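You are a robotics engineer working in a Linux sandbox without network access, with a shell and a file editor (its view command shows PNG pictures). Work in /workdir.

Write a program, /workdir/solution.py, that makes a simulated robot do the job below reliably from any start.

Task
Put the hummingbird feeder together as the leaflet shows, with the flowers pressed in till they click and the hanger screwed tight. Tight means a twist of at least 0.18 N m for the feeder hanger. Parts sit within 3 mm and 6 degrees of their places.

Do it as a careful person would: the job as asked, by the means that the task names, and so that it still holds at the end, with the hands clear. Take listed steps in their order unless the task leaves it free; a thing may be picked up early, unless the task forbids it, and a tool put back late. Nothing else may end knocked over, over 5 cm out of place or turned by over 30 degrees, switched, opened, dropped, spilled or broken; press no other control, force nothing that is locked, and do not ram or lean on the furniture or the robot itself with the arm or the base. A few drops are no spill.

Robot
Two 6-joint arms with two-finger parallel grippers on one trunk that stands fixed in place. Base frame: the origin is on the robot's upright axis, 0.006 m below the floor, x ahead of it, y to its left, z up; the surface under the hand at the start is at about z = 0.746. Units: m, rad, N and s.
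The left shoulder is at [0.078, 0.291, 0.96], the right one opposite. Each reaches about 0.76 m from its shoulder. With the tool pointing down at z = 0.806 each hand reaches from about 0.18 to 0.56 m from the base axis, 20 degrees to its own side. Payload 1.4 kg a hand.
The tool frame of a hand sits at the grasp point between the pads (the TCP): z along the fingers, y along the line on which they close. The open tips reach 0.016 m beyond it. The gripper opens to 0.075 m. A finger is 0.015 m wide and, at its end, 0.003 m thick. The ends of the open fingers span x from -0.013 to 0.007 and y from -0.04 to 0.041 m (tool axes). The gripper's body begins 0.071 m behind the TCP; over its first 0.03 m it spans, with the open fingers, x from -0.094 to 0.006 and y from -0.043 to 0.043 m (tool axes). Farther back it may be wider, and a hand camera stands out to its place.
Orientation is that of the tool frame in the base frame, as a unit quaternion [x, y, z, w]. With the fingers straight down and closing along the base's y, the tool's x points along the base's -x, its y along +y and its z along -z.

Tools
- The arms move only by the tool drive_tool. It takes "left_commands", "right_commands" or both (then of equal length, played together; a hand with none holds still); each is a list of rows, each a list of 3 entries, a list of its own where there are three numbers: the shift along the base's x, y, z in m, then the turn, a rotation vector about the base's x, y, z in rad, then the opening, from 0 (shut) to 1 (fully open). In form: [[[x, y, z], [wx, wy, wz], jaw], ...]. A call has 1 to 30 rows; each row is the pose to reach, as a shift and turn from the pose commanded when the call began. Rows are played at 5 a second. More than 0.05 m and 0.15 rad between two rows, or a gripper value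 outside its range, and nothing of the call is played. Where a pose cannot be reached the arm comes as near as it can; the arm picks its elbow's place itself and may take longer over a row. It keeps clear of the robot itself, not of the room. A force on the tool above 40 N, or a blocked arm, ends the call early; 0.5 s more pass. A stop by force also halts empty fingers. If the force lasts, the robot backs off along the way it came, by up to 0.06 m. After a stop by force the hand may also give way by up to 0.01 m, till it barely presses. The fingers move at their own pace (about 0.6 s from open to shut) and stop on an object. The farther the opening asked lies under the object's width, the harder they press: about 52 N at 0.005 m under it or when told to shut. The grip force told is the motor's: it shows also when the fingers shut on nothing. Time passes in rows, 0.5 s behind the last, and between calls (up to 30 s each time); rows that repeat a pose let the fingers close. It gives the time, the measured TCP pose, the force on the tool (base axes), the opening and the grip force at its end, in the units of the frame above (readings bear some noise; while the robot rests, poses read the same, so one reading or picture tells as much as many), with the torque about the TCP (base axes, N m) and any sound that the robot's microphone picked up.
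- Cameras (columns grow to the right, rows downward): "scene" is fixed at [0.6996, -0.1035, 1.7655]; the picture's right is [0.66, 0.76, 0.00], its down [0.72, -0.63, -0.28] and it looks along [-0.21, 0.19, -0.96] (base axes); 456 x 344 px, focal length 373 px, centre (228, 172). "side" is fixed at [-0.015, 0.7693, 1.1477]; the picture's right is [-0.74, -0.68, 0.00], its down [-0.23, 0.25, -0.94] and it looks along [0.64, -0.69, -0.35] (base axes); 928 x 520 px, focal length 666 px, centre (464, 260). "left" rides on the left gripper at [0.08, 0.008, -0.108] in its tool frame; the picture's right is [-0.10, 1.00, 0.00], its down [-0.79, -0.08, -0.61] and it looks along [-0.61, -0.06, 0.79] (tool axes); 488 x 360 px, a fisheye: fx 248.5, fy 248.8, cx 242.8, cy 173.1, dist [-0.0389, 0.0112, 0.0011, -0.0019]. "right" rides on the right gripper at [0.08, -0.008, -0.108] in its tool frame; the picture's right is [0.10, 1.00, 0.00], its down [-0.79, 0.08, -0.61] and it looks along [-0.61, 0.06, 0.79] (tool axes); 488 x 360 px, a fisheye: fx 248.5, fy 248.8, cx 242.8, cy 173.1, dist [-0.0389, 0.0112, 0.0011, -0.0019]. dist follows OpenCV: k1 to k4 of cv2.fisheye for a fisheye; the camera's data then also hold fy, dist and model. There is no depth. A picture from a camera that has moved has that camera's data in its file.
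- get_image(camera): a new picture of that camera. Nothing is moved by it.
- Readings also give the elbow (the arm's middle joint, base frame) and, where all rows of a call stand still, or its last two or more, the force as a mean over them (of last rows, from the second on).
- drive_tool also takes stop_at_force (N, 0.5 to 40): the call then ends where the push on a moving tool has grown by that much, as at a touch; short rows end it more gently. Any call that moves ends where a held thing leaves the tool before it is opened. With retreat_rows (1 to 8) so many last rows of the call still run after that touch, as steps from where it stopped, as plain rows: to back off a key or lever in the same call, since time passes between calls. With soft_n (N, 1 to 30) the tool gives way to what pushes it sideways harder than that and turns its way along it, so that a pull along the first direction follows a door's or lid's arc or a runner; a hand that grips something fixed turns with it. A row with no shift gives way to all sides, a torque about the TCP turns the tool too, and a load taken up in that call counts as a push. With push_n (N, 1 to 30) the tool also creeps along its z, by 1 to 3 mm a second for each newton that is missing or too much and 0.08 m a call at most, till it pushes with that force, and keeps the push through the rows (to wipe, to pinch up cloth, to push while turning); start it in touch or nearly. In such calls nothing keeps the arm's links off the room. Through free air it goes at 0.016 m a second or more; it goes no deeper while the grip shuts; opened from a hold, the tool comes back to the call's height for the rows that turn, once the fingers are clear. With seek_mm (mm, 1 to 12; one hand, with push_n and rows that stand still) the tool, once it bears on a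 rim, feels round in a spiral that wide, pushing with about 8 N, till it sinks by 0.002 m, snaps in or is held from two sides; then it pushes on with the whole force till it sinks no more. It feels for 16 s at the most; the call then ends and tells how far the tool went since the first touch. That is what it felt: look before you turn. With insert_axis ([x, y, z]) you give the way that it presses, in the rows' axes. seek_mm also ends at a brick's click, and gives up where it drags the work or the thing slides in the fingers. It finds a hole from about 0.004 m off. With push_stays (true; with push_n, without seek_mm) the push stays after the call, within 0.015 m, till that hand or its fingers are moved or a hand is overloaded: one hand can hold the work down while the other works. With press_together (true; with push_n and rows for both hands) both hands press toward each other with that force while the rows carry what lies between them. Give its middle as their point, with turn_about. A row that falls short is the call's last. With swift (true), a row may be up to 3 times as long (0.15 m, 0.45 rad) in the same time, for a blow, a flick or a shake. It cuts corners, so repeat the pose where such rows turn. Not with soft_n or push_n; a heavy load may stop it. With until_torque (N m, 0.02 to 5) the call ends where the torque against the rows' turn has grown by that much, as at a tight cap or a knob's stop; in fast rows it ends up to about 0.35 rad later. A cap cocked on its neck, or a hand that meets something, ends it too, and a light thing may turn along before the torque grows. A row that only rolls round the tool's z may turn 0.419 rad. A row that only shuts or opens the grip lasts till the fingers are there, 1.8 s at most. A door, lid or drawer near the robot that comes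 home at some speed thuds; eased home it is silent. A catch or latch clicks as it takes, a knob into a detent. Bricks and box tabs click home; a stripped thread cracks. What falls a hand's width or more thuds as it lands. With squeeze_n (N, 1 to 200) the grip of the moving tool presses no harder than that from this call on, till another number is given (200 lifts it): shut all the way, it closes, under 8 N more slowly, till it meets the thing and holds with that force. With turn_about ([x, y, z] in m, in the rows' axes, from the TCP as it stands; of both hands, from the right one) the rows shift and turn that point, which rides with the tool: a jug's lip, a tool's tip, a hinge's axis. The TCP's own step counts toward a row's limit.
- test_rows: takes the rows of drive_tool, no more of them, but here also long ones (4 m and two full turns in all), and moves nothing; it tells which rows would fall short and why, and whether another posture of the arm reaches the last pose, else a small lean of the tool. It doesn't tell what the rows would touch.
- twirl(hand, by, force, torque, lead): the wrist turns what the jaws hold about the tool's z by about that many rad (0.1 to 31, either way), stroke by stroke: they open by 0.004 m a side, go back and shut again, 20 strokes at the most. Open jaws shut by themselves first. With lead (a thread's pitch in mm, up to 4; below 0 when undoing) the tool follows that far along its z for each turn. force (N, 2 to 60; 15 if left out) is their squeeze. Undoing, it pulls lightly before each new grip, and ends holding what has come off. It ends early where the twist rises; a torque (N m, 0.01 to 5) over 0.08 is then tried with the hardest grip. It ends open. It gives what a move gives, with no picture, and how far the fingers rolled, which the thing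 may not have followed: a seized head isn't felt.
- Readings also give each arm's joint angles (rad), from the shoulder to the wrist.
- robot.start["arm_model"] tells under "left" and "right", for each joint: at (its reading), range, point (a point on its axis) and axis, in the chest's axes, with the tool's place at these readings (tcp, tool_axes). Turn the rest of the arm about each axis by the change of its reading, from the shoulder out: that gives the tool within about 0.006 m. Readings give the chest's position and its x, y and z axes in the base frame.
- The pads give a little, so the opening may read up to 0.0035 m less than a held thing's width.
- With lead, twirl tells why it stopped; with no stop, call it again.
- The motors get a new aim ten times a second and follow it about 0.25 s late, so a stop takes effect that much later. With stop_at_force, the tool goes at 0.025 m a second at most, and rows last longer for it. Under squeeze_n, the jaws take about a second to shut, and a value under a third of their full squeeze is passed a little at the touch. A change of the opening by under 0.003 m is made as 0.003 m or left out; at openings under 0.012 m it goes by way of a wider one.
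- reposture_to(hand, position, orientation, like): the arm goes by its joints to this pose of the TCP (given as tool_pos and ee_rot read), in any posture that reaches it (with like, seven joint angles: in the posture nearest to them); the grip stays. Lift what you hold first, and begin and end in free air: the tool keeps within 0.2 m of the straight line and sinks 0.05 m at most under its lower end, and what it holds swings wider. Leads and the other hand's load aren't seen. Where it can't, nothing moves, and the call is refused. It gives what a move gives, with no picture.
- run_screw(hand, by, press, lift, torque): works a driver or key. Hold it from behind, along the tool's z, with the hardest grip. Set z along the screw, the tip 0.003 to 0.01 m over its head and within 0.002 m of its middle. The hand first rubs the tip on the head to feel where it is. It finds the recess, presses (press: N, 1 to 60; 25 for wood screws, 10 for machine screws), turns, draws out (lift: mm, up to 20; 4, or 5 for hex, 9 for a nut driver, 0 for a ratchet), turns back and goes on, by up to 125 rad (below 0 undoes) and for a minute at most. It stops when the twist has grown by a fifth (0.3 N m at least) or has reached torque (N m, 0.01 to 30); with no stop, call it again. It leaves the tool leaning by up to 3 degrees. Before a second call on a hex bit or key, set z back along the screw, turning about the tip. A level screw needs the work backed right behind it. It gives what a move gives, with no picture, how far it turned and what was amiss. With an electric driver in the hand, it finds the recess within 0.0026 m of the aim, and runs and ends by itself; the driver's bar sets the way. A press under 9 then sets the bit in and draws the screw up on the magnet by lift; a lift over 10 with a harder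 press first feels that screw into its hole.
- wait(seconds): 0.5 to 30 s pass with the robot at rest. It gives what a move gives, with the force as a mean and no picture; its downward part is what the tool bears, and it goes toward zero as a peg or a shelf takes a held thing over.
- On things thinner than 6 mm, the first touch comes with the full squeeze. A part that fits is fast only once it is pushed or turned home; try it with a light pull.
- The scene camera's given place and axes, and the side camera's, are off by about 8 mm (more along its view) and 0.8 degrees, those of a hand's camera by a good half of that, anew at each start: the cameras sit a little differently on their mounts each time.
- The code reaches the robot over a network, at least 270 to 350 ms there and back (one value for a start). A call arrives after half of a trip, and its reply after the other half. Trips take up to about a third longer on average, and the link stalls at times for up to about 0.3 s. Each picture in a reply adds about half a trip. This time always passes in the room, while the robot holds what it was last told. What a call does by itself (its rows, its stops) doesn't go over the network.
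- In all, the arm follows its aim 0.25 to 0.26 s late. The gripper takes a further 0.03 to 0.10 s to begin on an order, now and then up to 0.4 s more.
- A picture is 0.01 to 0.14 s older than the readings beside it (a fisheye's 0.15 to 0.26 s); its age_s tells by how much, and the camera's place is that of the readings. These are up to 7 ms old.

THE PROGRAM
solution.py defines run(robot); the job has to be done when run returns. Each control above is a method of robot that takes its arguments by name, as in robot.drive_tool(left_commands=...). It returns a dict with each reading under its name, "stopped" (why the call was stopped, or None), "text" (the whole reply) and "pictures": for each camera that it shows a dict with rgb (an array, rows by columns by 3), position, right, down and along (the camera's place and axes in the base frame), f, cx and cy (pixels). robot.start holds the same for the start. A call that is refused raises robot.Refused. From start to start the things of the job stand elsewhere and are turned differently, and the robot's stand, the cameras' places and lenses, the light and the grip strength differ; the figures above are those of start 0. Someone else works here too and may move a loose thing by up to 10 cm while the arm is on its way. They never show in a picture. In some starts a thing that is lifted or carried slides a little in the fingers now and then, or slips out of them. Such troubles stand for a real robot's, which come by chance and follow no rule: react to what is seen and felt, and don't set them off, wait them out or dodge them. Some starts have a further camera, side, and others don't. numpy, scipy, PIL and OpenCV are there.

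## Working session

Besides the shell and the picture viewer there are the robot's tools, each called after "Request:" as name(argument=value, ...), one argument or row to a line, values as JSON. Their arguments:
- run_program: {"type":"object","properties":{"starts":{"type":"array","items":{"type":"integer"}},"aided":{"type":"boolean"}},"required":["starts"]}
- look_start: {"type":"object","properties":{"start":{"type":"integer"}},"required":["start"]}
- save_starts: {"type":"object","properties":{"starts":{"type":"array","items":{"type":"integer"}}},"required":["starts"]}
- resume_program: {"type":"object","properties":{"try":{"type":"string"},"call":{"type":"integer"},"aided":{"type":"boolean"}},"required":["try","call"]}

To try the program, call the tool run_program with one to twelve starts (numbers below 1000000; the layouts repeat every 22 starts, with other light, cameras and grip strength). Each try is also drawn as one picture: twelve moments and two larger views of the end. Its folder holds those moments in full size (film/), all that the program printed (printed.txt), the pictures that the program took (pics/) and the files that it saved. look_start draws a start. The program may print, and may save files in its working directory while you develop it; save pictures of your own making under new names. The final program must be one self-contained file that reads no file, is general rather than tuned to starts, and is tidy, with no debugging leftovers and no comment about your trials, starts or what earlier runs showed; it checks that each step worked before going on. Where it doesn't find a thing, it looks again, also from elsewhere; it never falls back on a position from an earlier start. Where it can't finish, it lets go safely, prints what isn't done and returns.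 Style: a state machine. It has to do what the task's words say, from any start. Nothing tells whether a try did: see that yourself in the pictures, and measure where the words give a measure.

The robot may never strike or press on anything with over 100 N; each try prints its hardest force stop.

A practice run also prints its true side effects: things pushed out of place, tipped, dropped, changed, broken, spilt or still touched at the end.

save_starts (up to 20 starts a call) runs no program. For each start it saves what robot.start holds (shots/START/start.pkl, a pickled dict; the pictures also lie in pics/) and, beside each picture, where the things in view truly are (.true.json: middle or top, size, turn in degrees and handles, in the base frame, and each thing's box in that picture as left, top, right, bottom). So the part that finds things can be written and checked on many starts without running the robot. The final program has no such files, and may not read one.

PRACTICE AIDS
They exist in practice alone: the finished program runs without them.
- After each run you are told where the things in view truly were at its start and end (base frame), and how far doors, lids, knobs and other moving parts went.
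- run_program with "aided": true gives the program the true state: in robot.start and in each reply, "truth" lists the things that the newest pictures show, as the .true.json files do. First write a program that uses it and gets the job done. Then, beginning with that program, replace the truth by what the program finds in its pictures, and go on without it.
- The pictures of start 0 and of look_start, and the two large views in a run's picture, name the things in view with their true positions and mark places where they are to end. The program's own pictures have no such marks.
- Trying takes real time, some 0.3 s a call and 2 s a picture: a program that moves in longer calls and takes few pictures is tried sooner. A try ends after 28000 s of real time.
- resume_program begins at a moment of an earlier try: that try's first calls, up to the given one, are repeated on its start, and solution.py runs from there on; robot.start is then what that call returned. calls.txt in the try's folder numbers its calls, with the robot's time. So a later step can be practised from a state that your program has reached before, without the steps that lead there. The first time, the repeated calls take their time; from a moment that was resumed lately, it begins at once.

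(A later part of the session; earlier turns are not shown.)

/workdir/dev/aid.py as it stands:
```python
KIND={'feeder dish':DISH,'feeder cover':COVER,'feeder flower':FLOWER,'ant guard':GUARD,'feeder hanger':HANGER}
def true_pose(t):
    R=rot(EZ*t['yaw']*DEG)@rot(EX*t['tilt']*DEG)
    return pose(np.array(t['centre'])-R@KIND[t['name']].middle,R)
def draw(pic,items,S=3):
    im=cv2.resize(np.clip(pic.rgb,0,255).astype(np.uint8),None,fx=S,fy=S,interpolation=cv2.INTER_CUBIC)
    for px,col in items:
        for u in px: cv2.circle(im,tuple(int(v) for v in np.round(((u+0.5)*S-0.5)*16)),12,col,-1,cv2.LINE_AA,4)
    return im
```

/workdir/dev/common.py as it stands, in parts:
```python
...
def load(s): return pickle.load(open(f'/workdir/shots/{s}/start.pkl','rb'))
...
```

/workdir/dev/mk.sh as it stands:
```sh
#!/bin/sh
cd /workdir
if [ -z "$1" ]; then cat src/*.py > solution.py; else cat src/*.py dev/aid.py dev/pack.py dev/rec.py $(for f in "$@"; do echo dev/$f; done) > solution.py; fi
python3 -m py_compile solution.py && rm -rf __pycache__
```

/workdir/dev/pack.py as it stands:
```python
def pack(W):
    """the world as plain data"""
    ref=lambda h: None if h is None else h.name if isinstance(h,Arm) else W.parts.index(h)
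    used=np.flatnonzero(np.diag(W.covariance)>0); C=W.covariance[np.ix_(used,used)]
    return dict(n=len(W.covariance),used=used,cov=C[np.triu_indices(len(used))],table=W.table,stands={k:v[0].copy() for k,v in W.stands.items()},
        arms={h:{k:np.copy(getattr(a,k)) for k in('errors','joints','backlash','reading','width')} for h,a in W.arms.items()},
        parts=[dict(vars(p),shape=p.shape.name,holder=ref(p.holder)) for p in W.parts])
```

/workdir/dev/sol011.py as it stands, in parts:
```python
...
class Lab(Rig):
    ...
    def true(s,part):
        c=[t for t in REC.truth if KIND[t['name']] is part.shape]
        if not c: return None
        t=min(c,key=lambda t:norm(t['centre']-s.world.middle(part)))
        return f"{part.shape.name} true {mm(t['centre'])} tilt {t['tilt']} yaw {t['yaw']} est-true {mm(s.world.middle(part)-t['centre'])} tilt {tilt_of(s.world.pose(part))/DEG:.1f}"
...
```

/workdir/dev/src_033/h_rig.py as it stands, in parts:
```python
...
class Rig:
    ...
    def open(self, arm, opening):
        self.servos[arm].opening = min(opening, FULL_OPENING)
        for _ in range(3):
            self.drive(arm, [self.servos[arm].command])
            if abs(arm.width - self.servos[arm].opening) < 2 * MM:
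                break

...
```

View /workdir/dev/a.png

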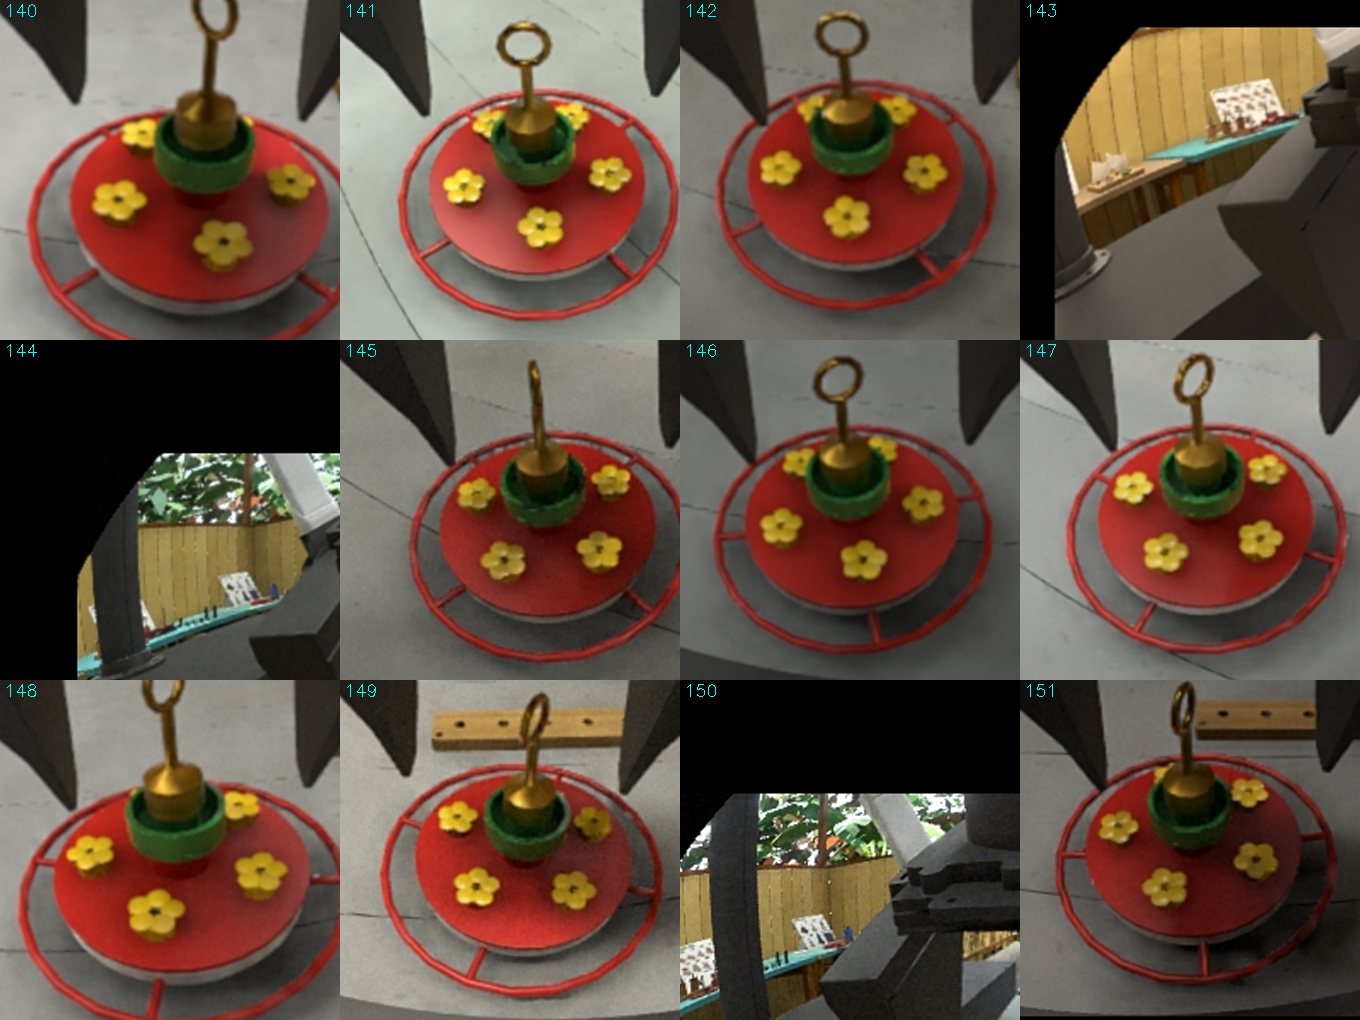

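```bash
cd /workdir && cat > dev/ends.py <<'E'
import sys,glob,cv2,numpy as np
ims=[]
for d in sorted(glob.glob(f'/workdir/runs/{sys.argv[1]}_*')):
    if sys.argv[2:] and d.split('start')[-1] not in sys.argv[2:]: continue
    f=sorted(glob.glob(d+'/pics/*.png'))[-1]; im=cv2.imread(f); b,g,r=cv2.split(im.astype(int))
    m=((r-g>.5*r)&(r>60)&(g-b<15)).astype(np.uint8); n,l,st,c=cv2.connectedComponentsWithStats(m); c=c[1+st[1:,4].argmax()] if n>1 else np.array([244,180])
    k=1.25; im=cv2.warpAffine(im,np.array([[k,0,125-k*c[0]],[0,k,95-k*c[1]]]),(250,250),flags=cv2.INTER_CUBIC)[::-1,::-1].copy()
    cv2.putText(im,d.split('start')[-1],(4,16),0,.55,(255,255,0),1); ims.append(im)
while len(ims)%4: ims.append(ims[0]*0)
cv2.imwrite('/workdir/dev/a.png',np.vstack([np.hstack(ims[i:i+4]) for i in range(0,len(ims),4)]))
E
python3 dev/ends.py 033 143 144 150
```

```text
(no output)
```

View /workdir/dev/a.png

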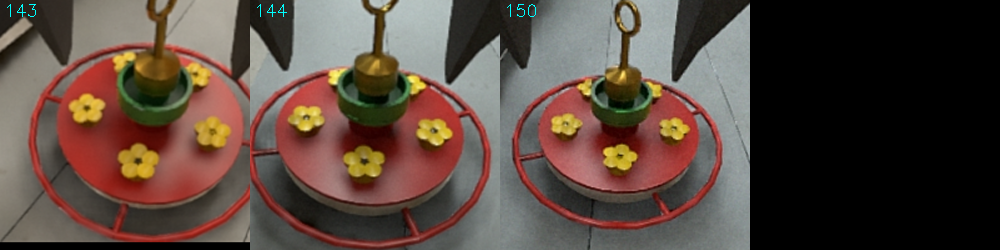

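Request:
save_starts(
  starts=[900020,900021,900022,900023,900024,900025,900026,900027,900028,900029,900030,900031,900032,900033,900034,900035,900036,900037,900038,900039],
)

```text
shots/900020: start.pkl, pics/000_scene.true.json, pics/000_right.true.json, pics/000_left.true.json, pics/000_side.true.json
shots/900021: start.pkl, pics/000_scene.true.json, pics/000_right.true.json, pics/000_left.true.json, pics/000_side.true.json
shots/900022: start.pkl, pics/000_scene.true.json, pics/000_right.true.json, pics/000_left.true.json, pics/000_side.true.json
shots/900023: start.pkl, pics/000_scene.true.json, pics/000_right.true.json, pics/000_left.true.json, pics/000_side.true.json
shots/900024: start.pkl, pics/000_scene.true.json, pics/000_right.true.json, pics/000_left.true.json, pics/000_side.true.json
shots/900025: start.pkl, pics/000_scene.true.json, pics/000_right.true.json, pics/000_left.true.json, pics/000_side.true.json
shots/900026: start.pkl, pics/000_scene.true.json, pics/000_right.true.json, pics/000_left.true.json, pics/000_side.true.json
shots/900027: start.pkl, pics/000_scene.true.json, pics/000_right.true.json, pics/000_left.true.json, pics/000_side.true.json
shots/900028: start.pkl, pics/000_scene.true.json, pics/000_right.true.json, pics/000_left.true.json, pics/000_side.true.json
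shots/900029: start.pkl, pics/000_scene.true.json, pics/000_right.true.json, pics/000_left.true.json, pics/000_side.true.json
shots/900030: start.pkl, pics/000_scene.true.json, pics/000_right.true.json, pics/000_left.true.json, pics/000_side.true.json
shots/900031: start.pkl, pics/000_scene.true.json, pics/000_right.true.json, pics/000_left.true.json, pics/000_side.true.json
shots/900032: start.pkl, pics/000_scene.true.json, pics/000_right.true.json, pics/000_left.true.json, pics/000_side.true.json
shots/900033: start.pkl, pics/000_scene.true.json, pics/000_right.true.json, pics/000_left.true.json, pics/000_side.true.json
shots/900034: start.pkl, pics/000_scene.true.json, pics/000_right.true.json, pics/000_left.true.json, pics/000_side.true.json
shots/900035: start.pkl, pics/000_scene.true.json, pics/000_right.true.json, pics/000_left.true.json, pics/000_side.true.json
shots/900036: start.pkl, pics/000_scene.true.json, pics/000_right.true.json, pics/000_left.true.json, pics/000_side.true.json
shots/900037: start.pkl, pics/000_scene.true.json, pics/000_right.true.json, pics/000_left.true.json, pics/000_side.true.json
shots/900038: start.pkl, pics/000_scene.true.json, pics/000_right.true.json, pics/000_left.true.json, pics/000_side.true.json
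shots/900039: start.pkl, pics/000_scene.true.json, pics/000_right.true.json, pics/000_left.true.json, pics/000_side.true.json
```

Request:
save_starts(
  starts=[5016,5017,5018,5019,5020,5021,5022,5023,5024,5025,5026,5027,5028,5029,5030,5031,5032,5033,5036,5037],
)

```text
shots/5016: start.pkl, pics/000_scene.true.json, pics/000_right.true.json, pics/000_left.true.json, pics/000_side.true.json
shots/5017: start.pkl, pics/000_scene.true.json, pics/000_right.true.json, pics/000_left.true.json, pics/000_side.true.json
shots/5018: start.pkl, pics/000_scene.true.json, pics/000_right.true.json, pics/000_left.true.json, pics/000_side.true.json
shots/5019: start.pkl, pics/000_scene.true.json, pics/000_right.true.json, pics/000_left.true.json, pics/000_side.true.json
shots/5020: start.pkl, pics/000_scene.true.json, pics/000_right.true.json, pics/000_left.true.json, pics/000_side.true.json
shots/5021: start.pkl, pics/000_scene.true.json, pics/000_right.true.json, pics/000_left.true.json, pics/000_side.true.json
shots/5022: start.pkl, pics/000_scene.true.json, pics/000_right.true.json, pics/000_left.true.json, pics/000_side.true.json
shots/5023: start.pkl, pics/000_scene.true.json, pics/000_right.true.json, pics/000_left.true.json, pics/000_side.true.json
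shots/5024: start.pkl, pics/000_scene.true.json, pics/000_right.true.json, pics/000_left.true.json, pics/000_side.true.json
shots/5025: start.pkl, pics/000_scene.true.json, pics/000_right.true.json, pics/000_left.true.json, pics/000_side.true.json
shots/5026: start.pkl, pics/000_scene.true.json, pics/000_right.true.json, pics/000_left.true.json, pics/000_side.true.json
shots/5027: start.pkl, pics/000_scene.true.json, pics/000_right.true.json, pics/000_left.true.json, pics/000_side.true.json
shots/5028: start.pkl, pics/000_scene.true.json, pics/000_right.true.json, pics/000_left.true.json, pics/000_side.true.json
shots/5029: start.pkl, pics/000_scene.true.json, pics/000_right.true.json, pics/000_left.true.json, pics/000_side.true.json
shots/5030: start.pkl, pics/000_scene.true.json, pics/000_right.true.json, pics/000_left.true.json, pics/000_side.true.json
shots/5031: start.pkl, pics/000_scene.true.json, pics/000_right.true.json, pics/000_left.true.json, pics/000_side.true.json
shots/5032: start.pkl, pics/000_scene.true.json, pics/000_right.true.json, pics/000_left.true.json, pics/000_side.true.json
shots/5033: start.pkl, pics/000_scene.true.json, pics/000_right.true.json, pics/000_left.true.json, pics/000_side.true.json
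shots/5036: start.pkl, pics/000_scene.true.json, pics/000_right.true.json, pics/000_left.true.json, pics/000_side.true.json
shots/5037: start.pkl, pics/000_scene.true.json, pics/000_right.true.json, pics/000_left.true.json, pics/000_side.true.json
```

```bash
cd /workdir/dev && python3 - <<'E'
import json,glob,collections
G=collections.defaultdict(list)
for d in glob.glob('/workdir/shots/*'):
    s=int(d.split('/')[-1]); T=[]
    for f in glob.glob(d+'/**/*.true.json',recursive=True):
        j=json.load(open(f)); T+= j if isinstance(j,list) else j.get('things',[])
    t=[t for t in T if t.get('name')=='feeder dish']
    key=tuple(round(x*50) for x in t[0]['middle'][:2]) if t else None
    G[(s%22,key)].append(s)
C=collections.Counter(k[0] for k in G)
for k in sorted(G,key=str):
    if C[k[0]]>1: print(k,sorted(G[k]))
E
```

```text
Traceback (most recent call last):
  File "<stdin>", line 8, in <module>
KeyError: 'middle'
```

```bash
cd /workdir/dev && python3 - <<'E'
import json,glob,collections
G=collections.defaultdict(list)
for d in glob.glob('/workdir/shots/*'):
    s=int(d.split('/')[-1]); T=[]
    for f in glob.glob(d+'/**/*.true.json',recursive=True):
        j=json.load(open(f)); T+= j if isinstance(j,list) else j.get('things',[])
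    t=[t for t in T if t.get('name')=='feeder dish']
    key=tuple(round(x*50) for x in t[0]['centre'][:2]) if t else None
    G[(s%22,key)].append(s)
C=collections.Counter(k[0] for k in G)
for k in sorted(G,key=str):
    if C[k[0]]>1: print(k,sorted(G[k]))
E
./mk.sh trace.py
```

```text
(12, (20, 29)) [12, 34, 56, 100, 5028, 900032]
(12, (34, 6)) [78, 122]
(20, (21, -8)) [64, 108]
(20, (21, 9)) [20, 42, 86, 130, 5036]
```

Request:
run_program(
  starts=[5016,5017,5018,5019,5020,5021,5022,5023,5036,5037,5025,5031],
  aided=true,
)

```text
start 5016: the program ran to its end; ended at 1492 s after 736 calls; force stops 0; side effects: none; picture: runs/036_start5016/film.png
truly, at the start (base frame, m): feeder dish middle [0.564, 0.196, 0.776], turned 179.0 degrees; feeder cover middle [0.413, 0.407, 0.751], turned -171.0 degrees; ant guard middle [0.691, 0.015, 0.744], turned 79.0 degrees; feeder flower middle [0.54, 0.05, 0.747], turned 109.0 degrees; feeder flower middle [0.574, -0.005, 0.747], turned 52.0 degrees; feeder flower middle [0.377, -0.046, 0.747], turned -145.0 degrees; feeder flower middle [0.529, -0.257, 0.747], turned 62.0 degrees; feeder flower middle [0.404, -0.225, 0.747], turned -165.0 degrees; feeder hanger middle [0.384, 0.131, 0.745], turned 11.0 degrees
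truly, at the end (base frame, m): feeder dish middle [0.221, -0.184, 0.776], turned 128.0 degrees; feeder cover middle [0.222, -0.184, 0.774], turned 75.0 degrees; ant guard middle [0.221, -0.184, 0.797], turned 46.0 degrees; feeder flower middle [0.184, -0.159, 0.77], turned 56.0 degrees; feeder flower middle [0.237, -0.226, 0.77], turned 89.0 degrees; feeder flower middle [0.186, -0.212, 0.77], turned 98.0 degrees; feeder flower middle [0.234, -0.14, 0.77], turned 99.0 degrees; feeder flower middle [0.267, -0.182, 0.77], turned -156.0 degrees; feeder hanger middle [0.221, -0.184, 0.843], turned 82.0 degrees
screw: the right hand has fallen short
screw: the right hand has fallen short
screw: the right hand has fallen short
screw: the right hand has fallen short
screw: the right hand has fallen short
screw: the right hand has fallen short
screw: the right hand has fallen short
verify: the hanger is not in its place
screw: the right hand has fallen short
screw: the right hand has fallen short
screw: the right hand has fallen short
screw: the right hand has fallen short
screw: the right hand has fallen short
screw: the right hand has fallen short
screw: the right hand has fallen short
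screw: the right hand has fallen short
screw: the right hand has fallen short
screw: the right hand has fallen short
screw: the right hand has fallen short
screw: the right hand has fallen short
screw: the right hand has fallen short
screw: the right hand has fallen short
screw: the right hand has fallen short
screw: the right hand has fallen short
screw: the right hand has fallen short
Not done: hanger

start 5017: the program ran to its end; ended at 944 s after 482 calls; force stops 0; side effects: none; picture: runs/036_start5017/film.png
truly, at the start (base frame, m): feeder dish middle [0.477, 0.077, 0.788], turned -87.0 degrees; feeder cover middle [0.49, 0.303, 0.763], turned -60.0 degrees; ant guard middle [0.425, -0.314, 0.755], turned -163.0 degrees; feeder flower middle [0.698, -0.206, 0.759], turned -32.0 degrees; feeder flower middle [0.57, -0.054, 0.759], turned -127.0 degrees; feeder flower middle [0.645, -0.03, 0.759], turned 26.0 degrees; feeder flower middle [0.65, -0.096, 0.759], turned 143.0 degrees; feeder flower middle [0.385, -0.239, 0.759], turned -129.0 degrees; feeder hanger middle [0.405, -0.104, 0.757], turned -45.0 degrees
truly, at the end (base frame, m): feeder dish middle [0.311, 0.029, 0.788], turned -123.0 degrees; feeder cover middle [0.311, 0.029, 0.786], turned -130.0 degrees; ant guard middle [0.311, 0.028, 0.809], turned -125.0 degrees; feeder flower middle [0.314, 0.074, 0.782], turned -7.0 degrees; feeder flower middle [0.355, 0.04, 0.782], turned -124.0 degrees; feeder flower middle [0.269, 0.046, 0.782], turned 20.0 degrees; feeder flower middle [0.335, -0.009, 0.782], turned -146.0 degrees; feeder flower middle [0.282, -0.005, 0.782], turned -126.0 degrees; feeder hanger middle [0.311, 0.029, 0.854], turned -155.0 degrees
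approach: the flower is not where it was
The feeder is put together.

start 5018: the program ran to its end; ended at 951 s after 500 calls; force stops 0; side effects: none; picture: runs/036_start5018/film.png
truly, at the start (base frame, m): feeder dish middle [0.49, -0.049, 0.782], turned 84.0 degrees; feeder cover middle [0.557, 0.22, 0.757], turned -96.0 degrees; ant guard middle [0.575, -0.434, 0.749], turned 156.0 degrees; feeder flower middle [0.518, -0.185, 0.753], turned -112.0 degrees; feeder flower middle [0.433, -0.416, 0.753], turned 87.0 degrees; feeder flower middle [0.744, -0.135, 0.753], turned -86.0 degrees; feeder flower middle [0.361, -0.205, 0.753], turned -26.0 degrees; feeder flower middle [0.746, -0.068, 0.753], turned -141.0 degrees; feeder hanger middle [0.598, -0.282, 0.75], turned -10.0 degrees
truly, at the end (base frame, m): feeder dish middle [0.331, -0.05, 0.782], turned 62.0 degrees; feeder cover middle [0.331, -0.05, 0.78], turned -174.0 degrees; ant guard middle [0.331, -0.049, 0.803], turned 171.0 degrees; feeder flower middle [0.286, -0.055, 0.776], turned 178.0 degrees; feeder flower middle [0.37, -0.072, 0.776], turned 108.0 degrees; feeder flower middle [0.313, -0.009, 0.776], turned -128.0 degrees; feeder flower middle [0.364, -0.02, 0.776], turned -36.0 degrees; feeder flower middle [0.322, -0.094, 0.776], turned -172.0 degrees; feeder hanger middle [0.331, -0.05, 0.848], turned 0.0 degrees
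The feeder is put together.

start 5019: the program ran to its end; ended at 868 s after 446 calls; force stops 0; side effects: none; picture: runs/036_start5019/film.png
truly, at the start (base frame, m): feeder dish middle [0.613, 0.114, 0.784], turned -156.0 degrees; feeder cover middle [0.552, 0.355, 0.759], turned 151.0 degrees; ant guard middle [0.456, -0.103, 0.751], turned -103.0 degrees; feeder flower middle [0.576, -0.043, 0.755], turned 48.0 degrees; feeder flower middle [0.469, -0.222, 0.755], turned -140.0 degrees; feeder flower middle [0.403, 0.128, 0.755], turned 46.0 degrees; feeder flower middle [0.371, 0.061, 0.755], turned -66.0 degrees; feeder flower middle [0.453, 0.062, 0.755], turned -76.0 degrees; feeder hanger middle [0.664, -0.259, 0.753], turned -120.0 degrees
truly, at the end (base frame, m): feeder dish middle [0.294, -0.068, 0.784], turned 10.0 degrees; feeder cover middle [0.294, -0.067, 0.782], turned -62.0 degrees; ant guard middle [0.294, -0.067, 0.805], turned 125.0 degrees; feeder flower middle [0.338, -0.06, 0.778], turned -11.0 degrees; feeder flower middle [0.3, -0.023, 0.778], turned 120.0 degrees; feeder flower middle [0.315, -0.107, 0.778], turned -134.0 degrees; feeder flower middle [0.262, -0.1, 0.778], turned 145.0 degrees; feeder flower middle [0.253, -0.047, 0.778], turned 125.0 degrees; feeder hanger middle [0.294, -0.068, 0.85], turned -68.0 degrees
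grasp: the cover is not between the fingers
The feeder is put together.

start 5020: the program ran to its end; ended at 1035 s after 553 calls; force stops 0; side effects: none; picture: runs/036_start5020/film.png
truly, at the start (base frame, m): feeder dish middle [0.503, 0.139, 0.783], turned 176.0 degrees; feeder cover middle [0.398, 0.366, 0.758], turned 119.0 degrees; ant guard middle [0.538, -0.024, 0.751], turned -143.0 degrees; feeder flower middle [0.484, -0.281, 0.754], turned 119.0 degrees; feeder flower middle [0.529, -0.145, 0.754], turned 102.0 degrees; feeder flower middle [0.647, -0.262, 0.754], turned 119.0 degrees; feeder flower middle [0.726, -0.092, 0.754], turned -6.0 degrees; feeder flower middle [0.34, -0.072, 0.754], turned -45.0 degrees; feeder hanger middle [0.419, -0.05, 0.752], turned -31.0 degrees
truly, at the end (base frame, m): feeder dish middle [0.375, 0.165, 0.783], turned 132.0 degrees; feeder cover middle [0.375, 0.165, 0.781], turned 85.0 degrees; ant guard middle [0.375, 0.165, 0.805], turned -126.0 degrees; feeder flower middle [0.346, 0.13, 0.777], turned 175.0 degrees; feeder flower middle [0.419, 0.175, 0.777], turned 147.0 degrees; feeder flower middle [0.379, 0.209, 0.777], turned -138.0 degrees; feeder flower middle [0.334, 0.182, 0.777], turned 93.0 degrees; feeder flower middle [0.399, 0.126, 0.777], turned -1.0 degrees; feeder hanger middle [0.375, 0.165, 0.849], turned 1.0 degrees
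approach: the dish cannot be seen from here
approach: the flower is not where it was
insert: the feeder is not where it was
approach: the flower cannot be seen from here
approach: the flower cannot be seen from here
approach: the flower cannot be seen from here
approach: the flower cannot be seen from here
approach: the flower cannot be seen from here
The feeder is put together.

start 5021: the program ran to its end; ended at 734 s after 394 calls; force stops 0; side effects: none; picture: runs/036_start5021/film.png
truly, at the start (base frame, m): feeder dish middle [0.539, 0.209, 0.783], turned 91.0 degrees; feeder cover middle [0.536, 0.423, 0.758], turned 70.0 degrees; ant guard middle [0.51, -0.017, 0.75], turned -32.0 degrees; feeder flower middle [0.291, 0.061, 0.754], turned -15.0 degrees; feeder flower middle [0.515, 0.057, 0.754], turned -159.0 degrees; feeder flower middle [0.471, -0.206, 0.754], turned 160.0 degrees; feeder flower middle [0.361, 0.158, 0.754], turned 158.0 degrees; feeder flower middle [0.373, -0.144, 0.754], turned 105.0 degrees; feeder hanger middle [0.378, -0.253, 0.752], turned -38.0 degrees
truly, at the end (base frame, m): feeder dish middle [0.332, 0.302, 0.783], turned 77.0 degrees; feeder cover middle [0.332, 0.303, 0.781], turned 21.0 degrees; ant guard middle [0.332, 0.303, 0.804], turned -32.0 degrees; feeder flower middle [0.36, 0.267, 0.777], turned 17.0 degrees; feeder flower middle [0.33, 0.347, 0.777], turned -174.0 degrees; feeder flower middle [0.307, 0.265, 0.777], turned -140.0 degrees; feeder flower middle [0.374, 0.319, 0.777], turned 174.0 degrees; feeder flower middle [0.288, 0.314, 0.777], turned 135.0 degrees; feeder hanger middle [0.332, 0.302, 0.849], turned 123.0 degrees
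The feeder is put together.

start 5022: the program ran to its end; ended at 822 s after 424 calls; force stops 0; side effects: none; picture: runs/036_start5022/film.png
truly, at the start (base frame, m): feeder dish middle [0.39, 0.226, 0.772], turned -15.0 degrees; feeder cover middle [0.522, 0.504, 0.747], turned 24.0 degrees; ant guard middle [0.626, -0.094, 0.74], turned -133.0 degrees; feeder flower middle [0.502, 0.104, 0.743], turned 3.0 degrees; feeder flower middle [0.524, -0.124, 0.743], turned -6.0 degrees; feeder flower middle [0.596, -0.005, 0.743], turned -11.0 degrees; feeder flower middle [0.537, -0.24, 0.743], turned -119.0 degrees; feeder flower middle [0.44, 0.025, 0.743], turned -130.0 degrees; feeder hanger middle [0.335, 0.003, 0.741], turned 77.0 degrees
truly, at the end (base frame, m): feeder dish middle [0.323, -0.153, 0.772], turned -96.0 degrees; feeder cover middle [0.322, -0.153, 0.77], turned -121.0 degrees; ant guard middle [0.322, -0.153, 0.794], turned -138.0 degrees; feeder flower middle [0.278, -0.142, 0.766], turned -21.0 degrees; feeder flower middle [0.351, -0.187, 0.766], turned -35.0 degrees; feeder flower middle [0.299, -0.191, 0.766], turned -22.0 degrees; feeder flower middle [0.364, -0.136, 0.766], turned -133.0 degrees; feeder flower middle [0.318, -0.108, 0.766], turned 127.0 degrees; feeder hanger middle [0.323, -0.153, 0.838], turned 179.0 degrees
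The feeder is put together.

start 5023: the program ran to its end; ended at 959 s after 507 calls; force stops 0; side effects: none; picture: runs/036_start5023/film.png
truly, at the start (base frame, m): feeder dish middle [0.377, 0.112, 0.773], turned -43.0 degrees; feeder cover middle [0.724, 0.317, 0.748], turned 100.0 degrees; ant guard middle [0.491, -0.278, 0.741], turned -126.0 degrees; feeder flower middle [0.59, -0.196, 0.744], turned -84.0 degrees; feeder flower middle [0.578, -0.125, 0.744], turned -60.0 degrees; feeder flower middle [0.546, 0.118, 0.744], turned -73.0 degrees; feeder flower middle [0.364, -0.078, 0.744], turned 40.0 degrees; feeder flower middle [0.435, -0.061, 0.744], turned 163.0 degrees; feeder hanger middle [0.655, 0.009, 0.742], turned 48.0 degrees
truly, at the end (base frame, m): feeder dish middle [0.357, 0.119, 0.773], turned -88.0 degrees; feeder cover middle [0.358, 0.119, 0.771], turned 23.0 degrees; ant guard middle [0.358, 0.119, 0.795], turned -97.0 degrees; feeder flower middle [0.399, 0.137, 0.767], turned -99.0 degrees; feeder flower middle [0.353, 0.164, 0.767], turned -96.0 degrees; feeder flower middle [0.335, 0.081, 0.767], turned -133.0 degrees; feeder flower middle [0.387, 0.086, 0.767], turned 6.0 degrees; feeder flower middle [0.314, 0.129, 0.767], turned 164.0 degrees; feeder hanger middle [0.357, 0.119, 0.839], turned 94.0 degrees
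approach: the flower is not where it was
insert: stopped in row 4 (right hand): the held thing left the tool; the commanded pose is now the measured one
The feeder is put together.

start 5036: the program ran to its end; ended at 845 s after 435 calls; force stops 0; side effects: none; picture: runs/036_start5036/film.png
truly, at the start (base frame, m): feeder dish middle [0.417, 0.178, 0.774], turned 2.0 degrees; feeder cover middle [0.656, 0.352, 0.749], turned -119.0 degrees; ant guard middle [0.567, 0.186, 0.741], turned -101.0 degrees; feeder flower middle [0.588, 0.048, 0.745], turned 155.0 degrees; feeder flower middle [0.424, -0.055, 0.745], turned 122.0 degrees; feeder flower middle [0.375, 0.03, 0.745], turned -137.0 degrees; feeder flower middle [0.725, 0.02, 0.745], turned 61.0 degrees; feeder flower middle [0.492, -0.039, 0.745], turned -17.0 degrees; feeder hanger middle [0.425, -0.18, 0.743], turned -120.0 degrees
truly, at the end (base frame, m): feeder dish middle [0.403, 0.175, 0.774], turned -34.0 degrees; feeder cover middle [0.403, 0.175, 0.772], turned -173.0 degrees; ant guard middle [0.403, 0.175, 0.795], turned -134.0 degrees; feeder flower middle [0.384, 0.216, 0.768], turned 161.0 degrees; feeder flower middle [0.394, 0.131, 0.768], turned 106.0 degrees; feeder flower middle [0.442, 0.153, 0.768], turned -144.0 degrees; feeder flower middle [0.436, 0.206, 0.768], turned 142.0 degrees; feeder flower middle [0.358, 0.17, 0.768], turned -18.0 degrees; feeder hanger middle [0.403, 0.175, 0.84], turned -25.0 degrees
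The feeder is put together.

start 5037: the program ran to its end; ended at 1050 s after 541 calls; force stops 1, the hardest at 70 N; side effects: none; picture: runs/036_start5037/film.png
truly, at the start (base frame, m): feeder dish middle [0.468, 0.117, 0.782], turned -115.0 degrees; feeder cover middle [0.599, 0.413, 0.757], turned 0.0 degrees; ant guard middle [0.637, 0.166, 0.75], turned 71.0 degrees; feeder flower middle [0.482, -0.19, 0.753], turned -94.0 degrees; feeder flower middle [0.304, 0.077, 0.753], turned -52.0 degrees; feeder flower middle [0.657, 0.086, 0.753], turned -156.0 degrees; feeder flower middle [0.515, -0.079, 0.753], turned -4.0 degrees; feeder flower middle [0.36, -0.209, 0.753], turned -129.0 degrees; feeder hanger middle [0.476, -0.312, 0.751], turned -120.0 degrees
truly, at the end (base frame, m): feeder dish middle [0.214, -0.215, 0.782], turned 169.0 degrees; feeder cover middle [0.214, -0.215, 0.78], turned -118.0 degrees; ant guard middle [0.214, -0.215, 0.804], turned -24.0 degrees; feeder flower middle [0.17, -0.207, 0.777], turned -68.0 degrees; feeder flower middle [0.254, -0.195, 0.777], turned -113.0 degrees; feeder flower middle [0.208, -0.17, 0.777], turned 96.0 degrees; feeder flower middle [0.193, -0.255, 0.777], turned -7.0 degrees; feeder flower middle [0.245, -0.247, 0.777], turned -143.0 degrees; feeder hanger middle [0.214, -0.215, 0.85], turned 153.0 degrees
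approach: the flower is not where it was
screw: the right hand has fallen short
recover: stopped in row 1 (right hand): the force on the tool passed its limit at 70 N (the readings are from after the stop); the commanded pose is now the measured one
screw: the right hand has fallen short
recover: the right hand has fallen short
screw: the right hand has fallen short
screw: the right hand has fallen short
screw: the right hand has fallen short
recover: the right hand has fallen short
screw: the right hand has fallen short
recover: the right hand has fallen short
screw: the right hand has fallen short
recover: the right hand has fallen short
screw: the right hand has fallen short
recover: the right hand has fallen short
screw: the right hand has fallen short
recover: the right hand has fallen short
screw: the right hand has fallen short
recover: the right hand has fallen short
recover: the right hand has fallen short
recover: the right hand has fallen short
recover: the right hand has fallen short
recover: the right hand has fallen short
recover: the right hand has fallen short
recover: the right hand has fallen short
Not done: hanger

start 5025: the program ran to its end; ended at 1573 s after 721 calls; force stops 1, the hardest at 53 N; side effects: none; picture: runs/036_start5025/film.png
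truly, at the start (base frame, m): feeder dish middle [0.621, 0.173, 0.784], turned 1.0 degrees; feeder cover middle [0.582, 0.403, 0.759], turned 53.0 degrees; ant guard middle [0.605, -0.02, 0.751], turned 171.0 degrees; feeder flower middle [0.396, -0.163, 0.755], turned 60.0 degrees; feeder flower middle [0.347, 0.022, 0.755], turned 68.0 degrees; feeder flower middle [0.56, -0.233, 0.755], turned -164.0 degrees; feeder flower middle [0.524, -0.253, 0.755], turned -21.0 degrees; feeder flower middle [0.322, -0.299, 0.755], turned 172.0 degrees; feeder hanger middle [0.407, 0.164, 0.753], turned 19.0 degrees
truly, at the end (base frame, m): feeder dish middle [0.235, -0.133, 0.784], turned -40.0 degrees; feeder cover middle [0.235, -0.133, 0.782], turned -27.0 degrees; ant guard middle [0.235, -0.133, 0.805], turned -153.0 degrees; feeder flower middle [0.275, -0.154, 0.778], turned 63.0 degrees; feeder flower middle [0.214, -0.094, 0.778], turned 53.0 degrees; feeder flower middle [0.35, -0.274, 0.755], turned -31.0 degrees; feeder flower middle [0.19, -0.141, 0.778], turned 18.0 degrees; feeder flower middle [0.266, -0.101, 0.778], turned -160.0 degrees; feeder hanger middle [0.235, -0.133, 0.851], turned -157.0 degrees
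insert: stopped in row 14 (left hand): the held thing left the tool; the commanded pose is now the measured one
screw: the right hand has fallen short
recover: stopped in row 1 (right hand): the force on the tool passed its limit at 53 N (the readings are from after the stop); the commanded pose is now the measured one
screw: the right hand has fallen short
screw: the right hand has fallen short
insert: the feeder is not where it was
press: no way to press the flower
press: no way to press the flower
press: no way to press the flower
press: no way to press the flower
press: no way to press the flower
press: no way to press the flower
verify: the flower is not in its place
press: no way to press the flower
press: no way to press the flower
press: no way to press the flower
press: no way to press the flower
press: no way to press the flower
press: no way to press the flower
press: no way to press the flower
press: no way to press the flower
press: no way to press the flower
press: no way to press the flower
press: no way to press the flower
press: the right hand has fallen short
Not done: flower, hanger

start 5031: the program ran to its end; ended at 971 s after 490 calls; force stops 0; side effects: none; picture: runs/036_start5031/film.png
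truly, at the start (base frame, m): feeder dish middle [0.419, 0.133, 0.779], turned 15.0 degrees; feeder cover middle [0.55, 0.345, 0.754], turned 14.0 degrees; ant guard middle [0.688, -0.037, 0.747], turned 162.0 degrees; feeder flower middle [0.382, -0.221, 0.75], turned -13.0 degrees; feeder flower middle [0.618, 0.095, 0.75], turned 92.0 degrees; feeder flower middle [0.575, 0.04, 0.75], turned -37.0 degrees; feeder flower middle [0.361, -0.077, 0.75], turned -150.0 degrees; feeder flower middle [0.545, -0.22, 0.75], turned -132.0 degrees; feeder hanger middle [0.342, -0.274, 0.748], turned -119.0 degrees
truly, at the end (base frame, m): feeder dish middle [0.412, 0.135, 0.779], turned -15.0 degrees; feeder cover middle [0.413, 0.135, 0.777], turned -42.0 degrees; ant guard middle [0.413, 0.135, 0.801], turned 165.0 degrees; feeder flower middle [0.368, 0.139, 0.774], turned -10.0 degrees; feeder flower middle [0.403, 0.179, 0.774], turned 47.0 degrees; feeder flower middle [0.395, 0.094, 0.774], turned -81.0 degrees; feeder flower middle [0.446, 0.105, 0.774], turned -164.0 degrees; feeder flower middle [0.451, 0.158, 0.774], turned 120.0 degrees; feeder hanger middle [0.412, 0.135, 0.846], turned -40.0 degrees
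insert: stopped in row 4 (left hand): the held thing left the tool; the commanded pose is now the measured one
approach: the flower is not where it was
grasp: stopped in row 7 (right hand): the held thing left the tool; the commanded pose is now the measured one
The feeder is put together.
```

```bash
cd /workdir/dev
for r in 5016 5037 5025; do echo "=== $r"; grep -n "goal\|SETBACK\|pick dish" ../runs/036_start$r/o.txt | cut -d: -f2- | cut -c1-120 | awk '/SETBACK screw/{c++} c<2' ; done
```

```text
=== 5016
31 pick dish l [561 194 805] y-15 p25 t-0 r0 g20 c0.1
39 goal l [290 -140 804] y-60 p25 t0 r0 g20 c0.1 SET_DOWN
58 goal l [289 -137 789] y-90 p20 t0 r0 g20 c0.2 INSERT
88 goal r [332 -131 786] y30 p20 t-0 r0 g20 c0.1 INSERT
121 goal r [294 -94 786] y45 p20 t-0 r0 g20 c0.1 INSERT
161 goal l [247 -121 786] y-75 p30 t0 r0 g20 c0.5 INSERT
196 goal r [309 -181 786] y75 p30 t-0 r0 g20 c0.7 INSERT
229 goal r [410 -280 754] y45 p50 t-100 r0 g20 c1.1 SET_DOWN
248 goal r [257 -173 786] y90 p40 t-0 r0 g20 c2.0 INSERT
282 goal l [480 210 757] y-15 p40 t-10 r0 g20 c0.4 SET_DOWN
301 goal l [288 -141 807] y-60 p25 t0 r0 g20 c0.2 INSERT
332 goal r [320 -340 756] y30 p-40 t15 r0 g20 c1.7 SET_DOWN
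352 goal r [285 -137 823] y126 p0 t0 r0 g20 c0.9 INSERT
421 !! SETBACK screw the right hand has fallen short
=== 5037
31 pick dish l [471 121 805] y-30 p25 t-0 r0 g20 c0.1
39 goal l [300 -60 805] y-60 p25 t0 r0 g20 c0.1 SET_DOWN
59 goal l [300 -56 790] y-60 p25 t0 r0 g20 c0.2 INSERT
88 goal r [344 -55 789] y45 p20 t-0 r0 g20 c0.1 INSERT
116 !! SETBACK approach the flower is not where it was
132 goal r [309 -15 789] y45 p20 t-0 r0 g20 c0.1 INSERT
165 goal r [261 -86 789] y75 p20 t-0 r0 g20 c0.2 INSERT
204 goal r [310 -101 789] y75 p20 t-0 r0 g20 c0.2 INSERT
238 goal l [257 -34 789] y-75 p45 t0 r0 g20 c2.5 INSERT
274 goal l [294 -59 810] y-60 p35 t0 r0 g20 c0.9 INSERT
303 goal r [330 -270 759] y-15 p-35 t15 r0 g20 c1.2 SET_DOWN
322 goal r [294 -60 826] y136 p0 t0 r0 g20 c0.9 INSERT
368 !! SETBACK screw the right hand has fallen short
370 !! SETBACK recover stopped in row 1 (right hand): the force on the tool passed its limit 
=== 5025
33 pick dish l [625 178 807] y-15 p30 t0 r0 g20 c0.2
41 goal l [290 -90 807] y-60 p30 t0 r0 g20 c0.1 SET_DOWN
62 goal l [289 -90 792] y-60 p20 t0 r0 g20 c0.1 INSERT
88 goal r [320 -58 789] y30 p20 t-0 r0 g20 c0.1 INSERT
125 goal r [329 -110 790] y15 p20 t-0 r0 g20 c0.2 INSERT
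160 goal l [269 -50 789] y-60 p20 t0 r0 g20 c0.1 INSERT
201 goal r [276 -133 789] y60 p20 t-0 r0 g20 c0.2 INSERT
238 goal r [300 170 758] y60 p50 t-100 r0 g20 c0.8 SET_DOWN
259 goal l [241 -94 790] y-75 p35 t0 r0 g16 c1.9 INSERT
260 !! SETBACK insert stopped in row 14 (left hand): the held thing left the tool; the comma
275 goal l [300 180 758] y-75 p50 t-100 r0 g20 c1.2 SET_DOWN
294 goal l [240 -94 790] y-90 p40 t0 r0 g16 c2.6 INSERT
330 goal r [284 -91 811] y60 p35 t-0 r0 g20 c1.0 INSERT
361 goal r [330 -290 760] y-30 p-35 t15 r0 g20 c1.2 SET_DOWN
380 goal r [284 -91 826] y133 p0 t0 r0 g20 c0.9 INSERT
433 !! SETBACK screw the right hand has fallen short
435 !! SETBACK recover stopped in row 1 (right hand): the force on the tool passed its limit 
```

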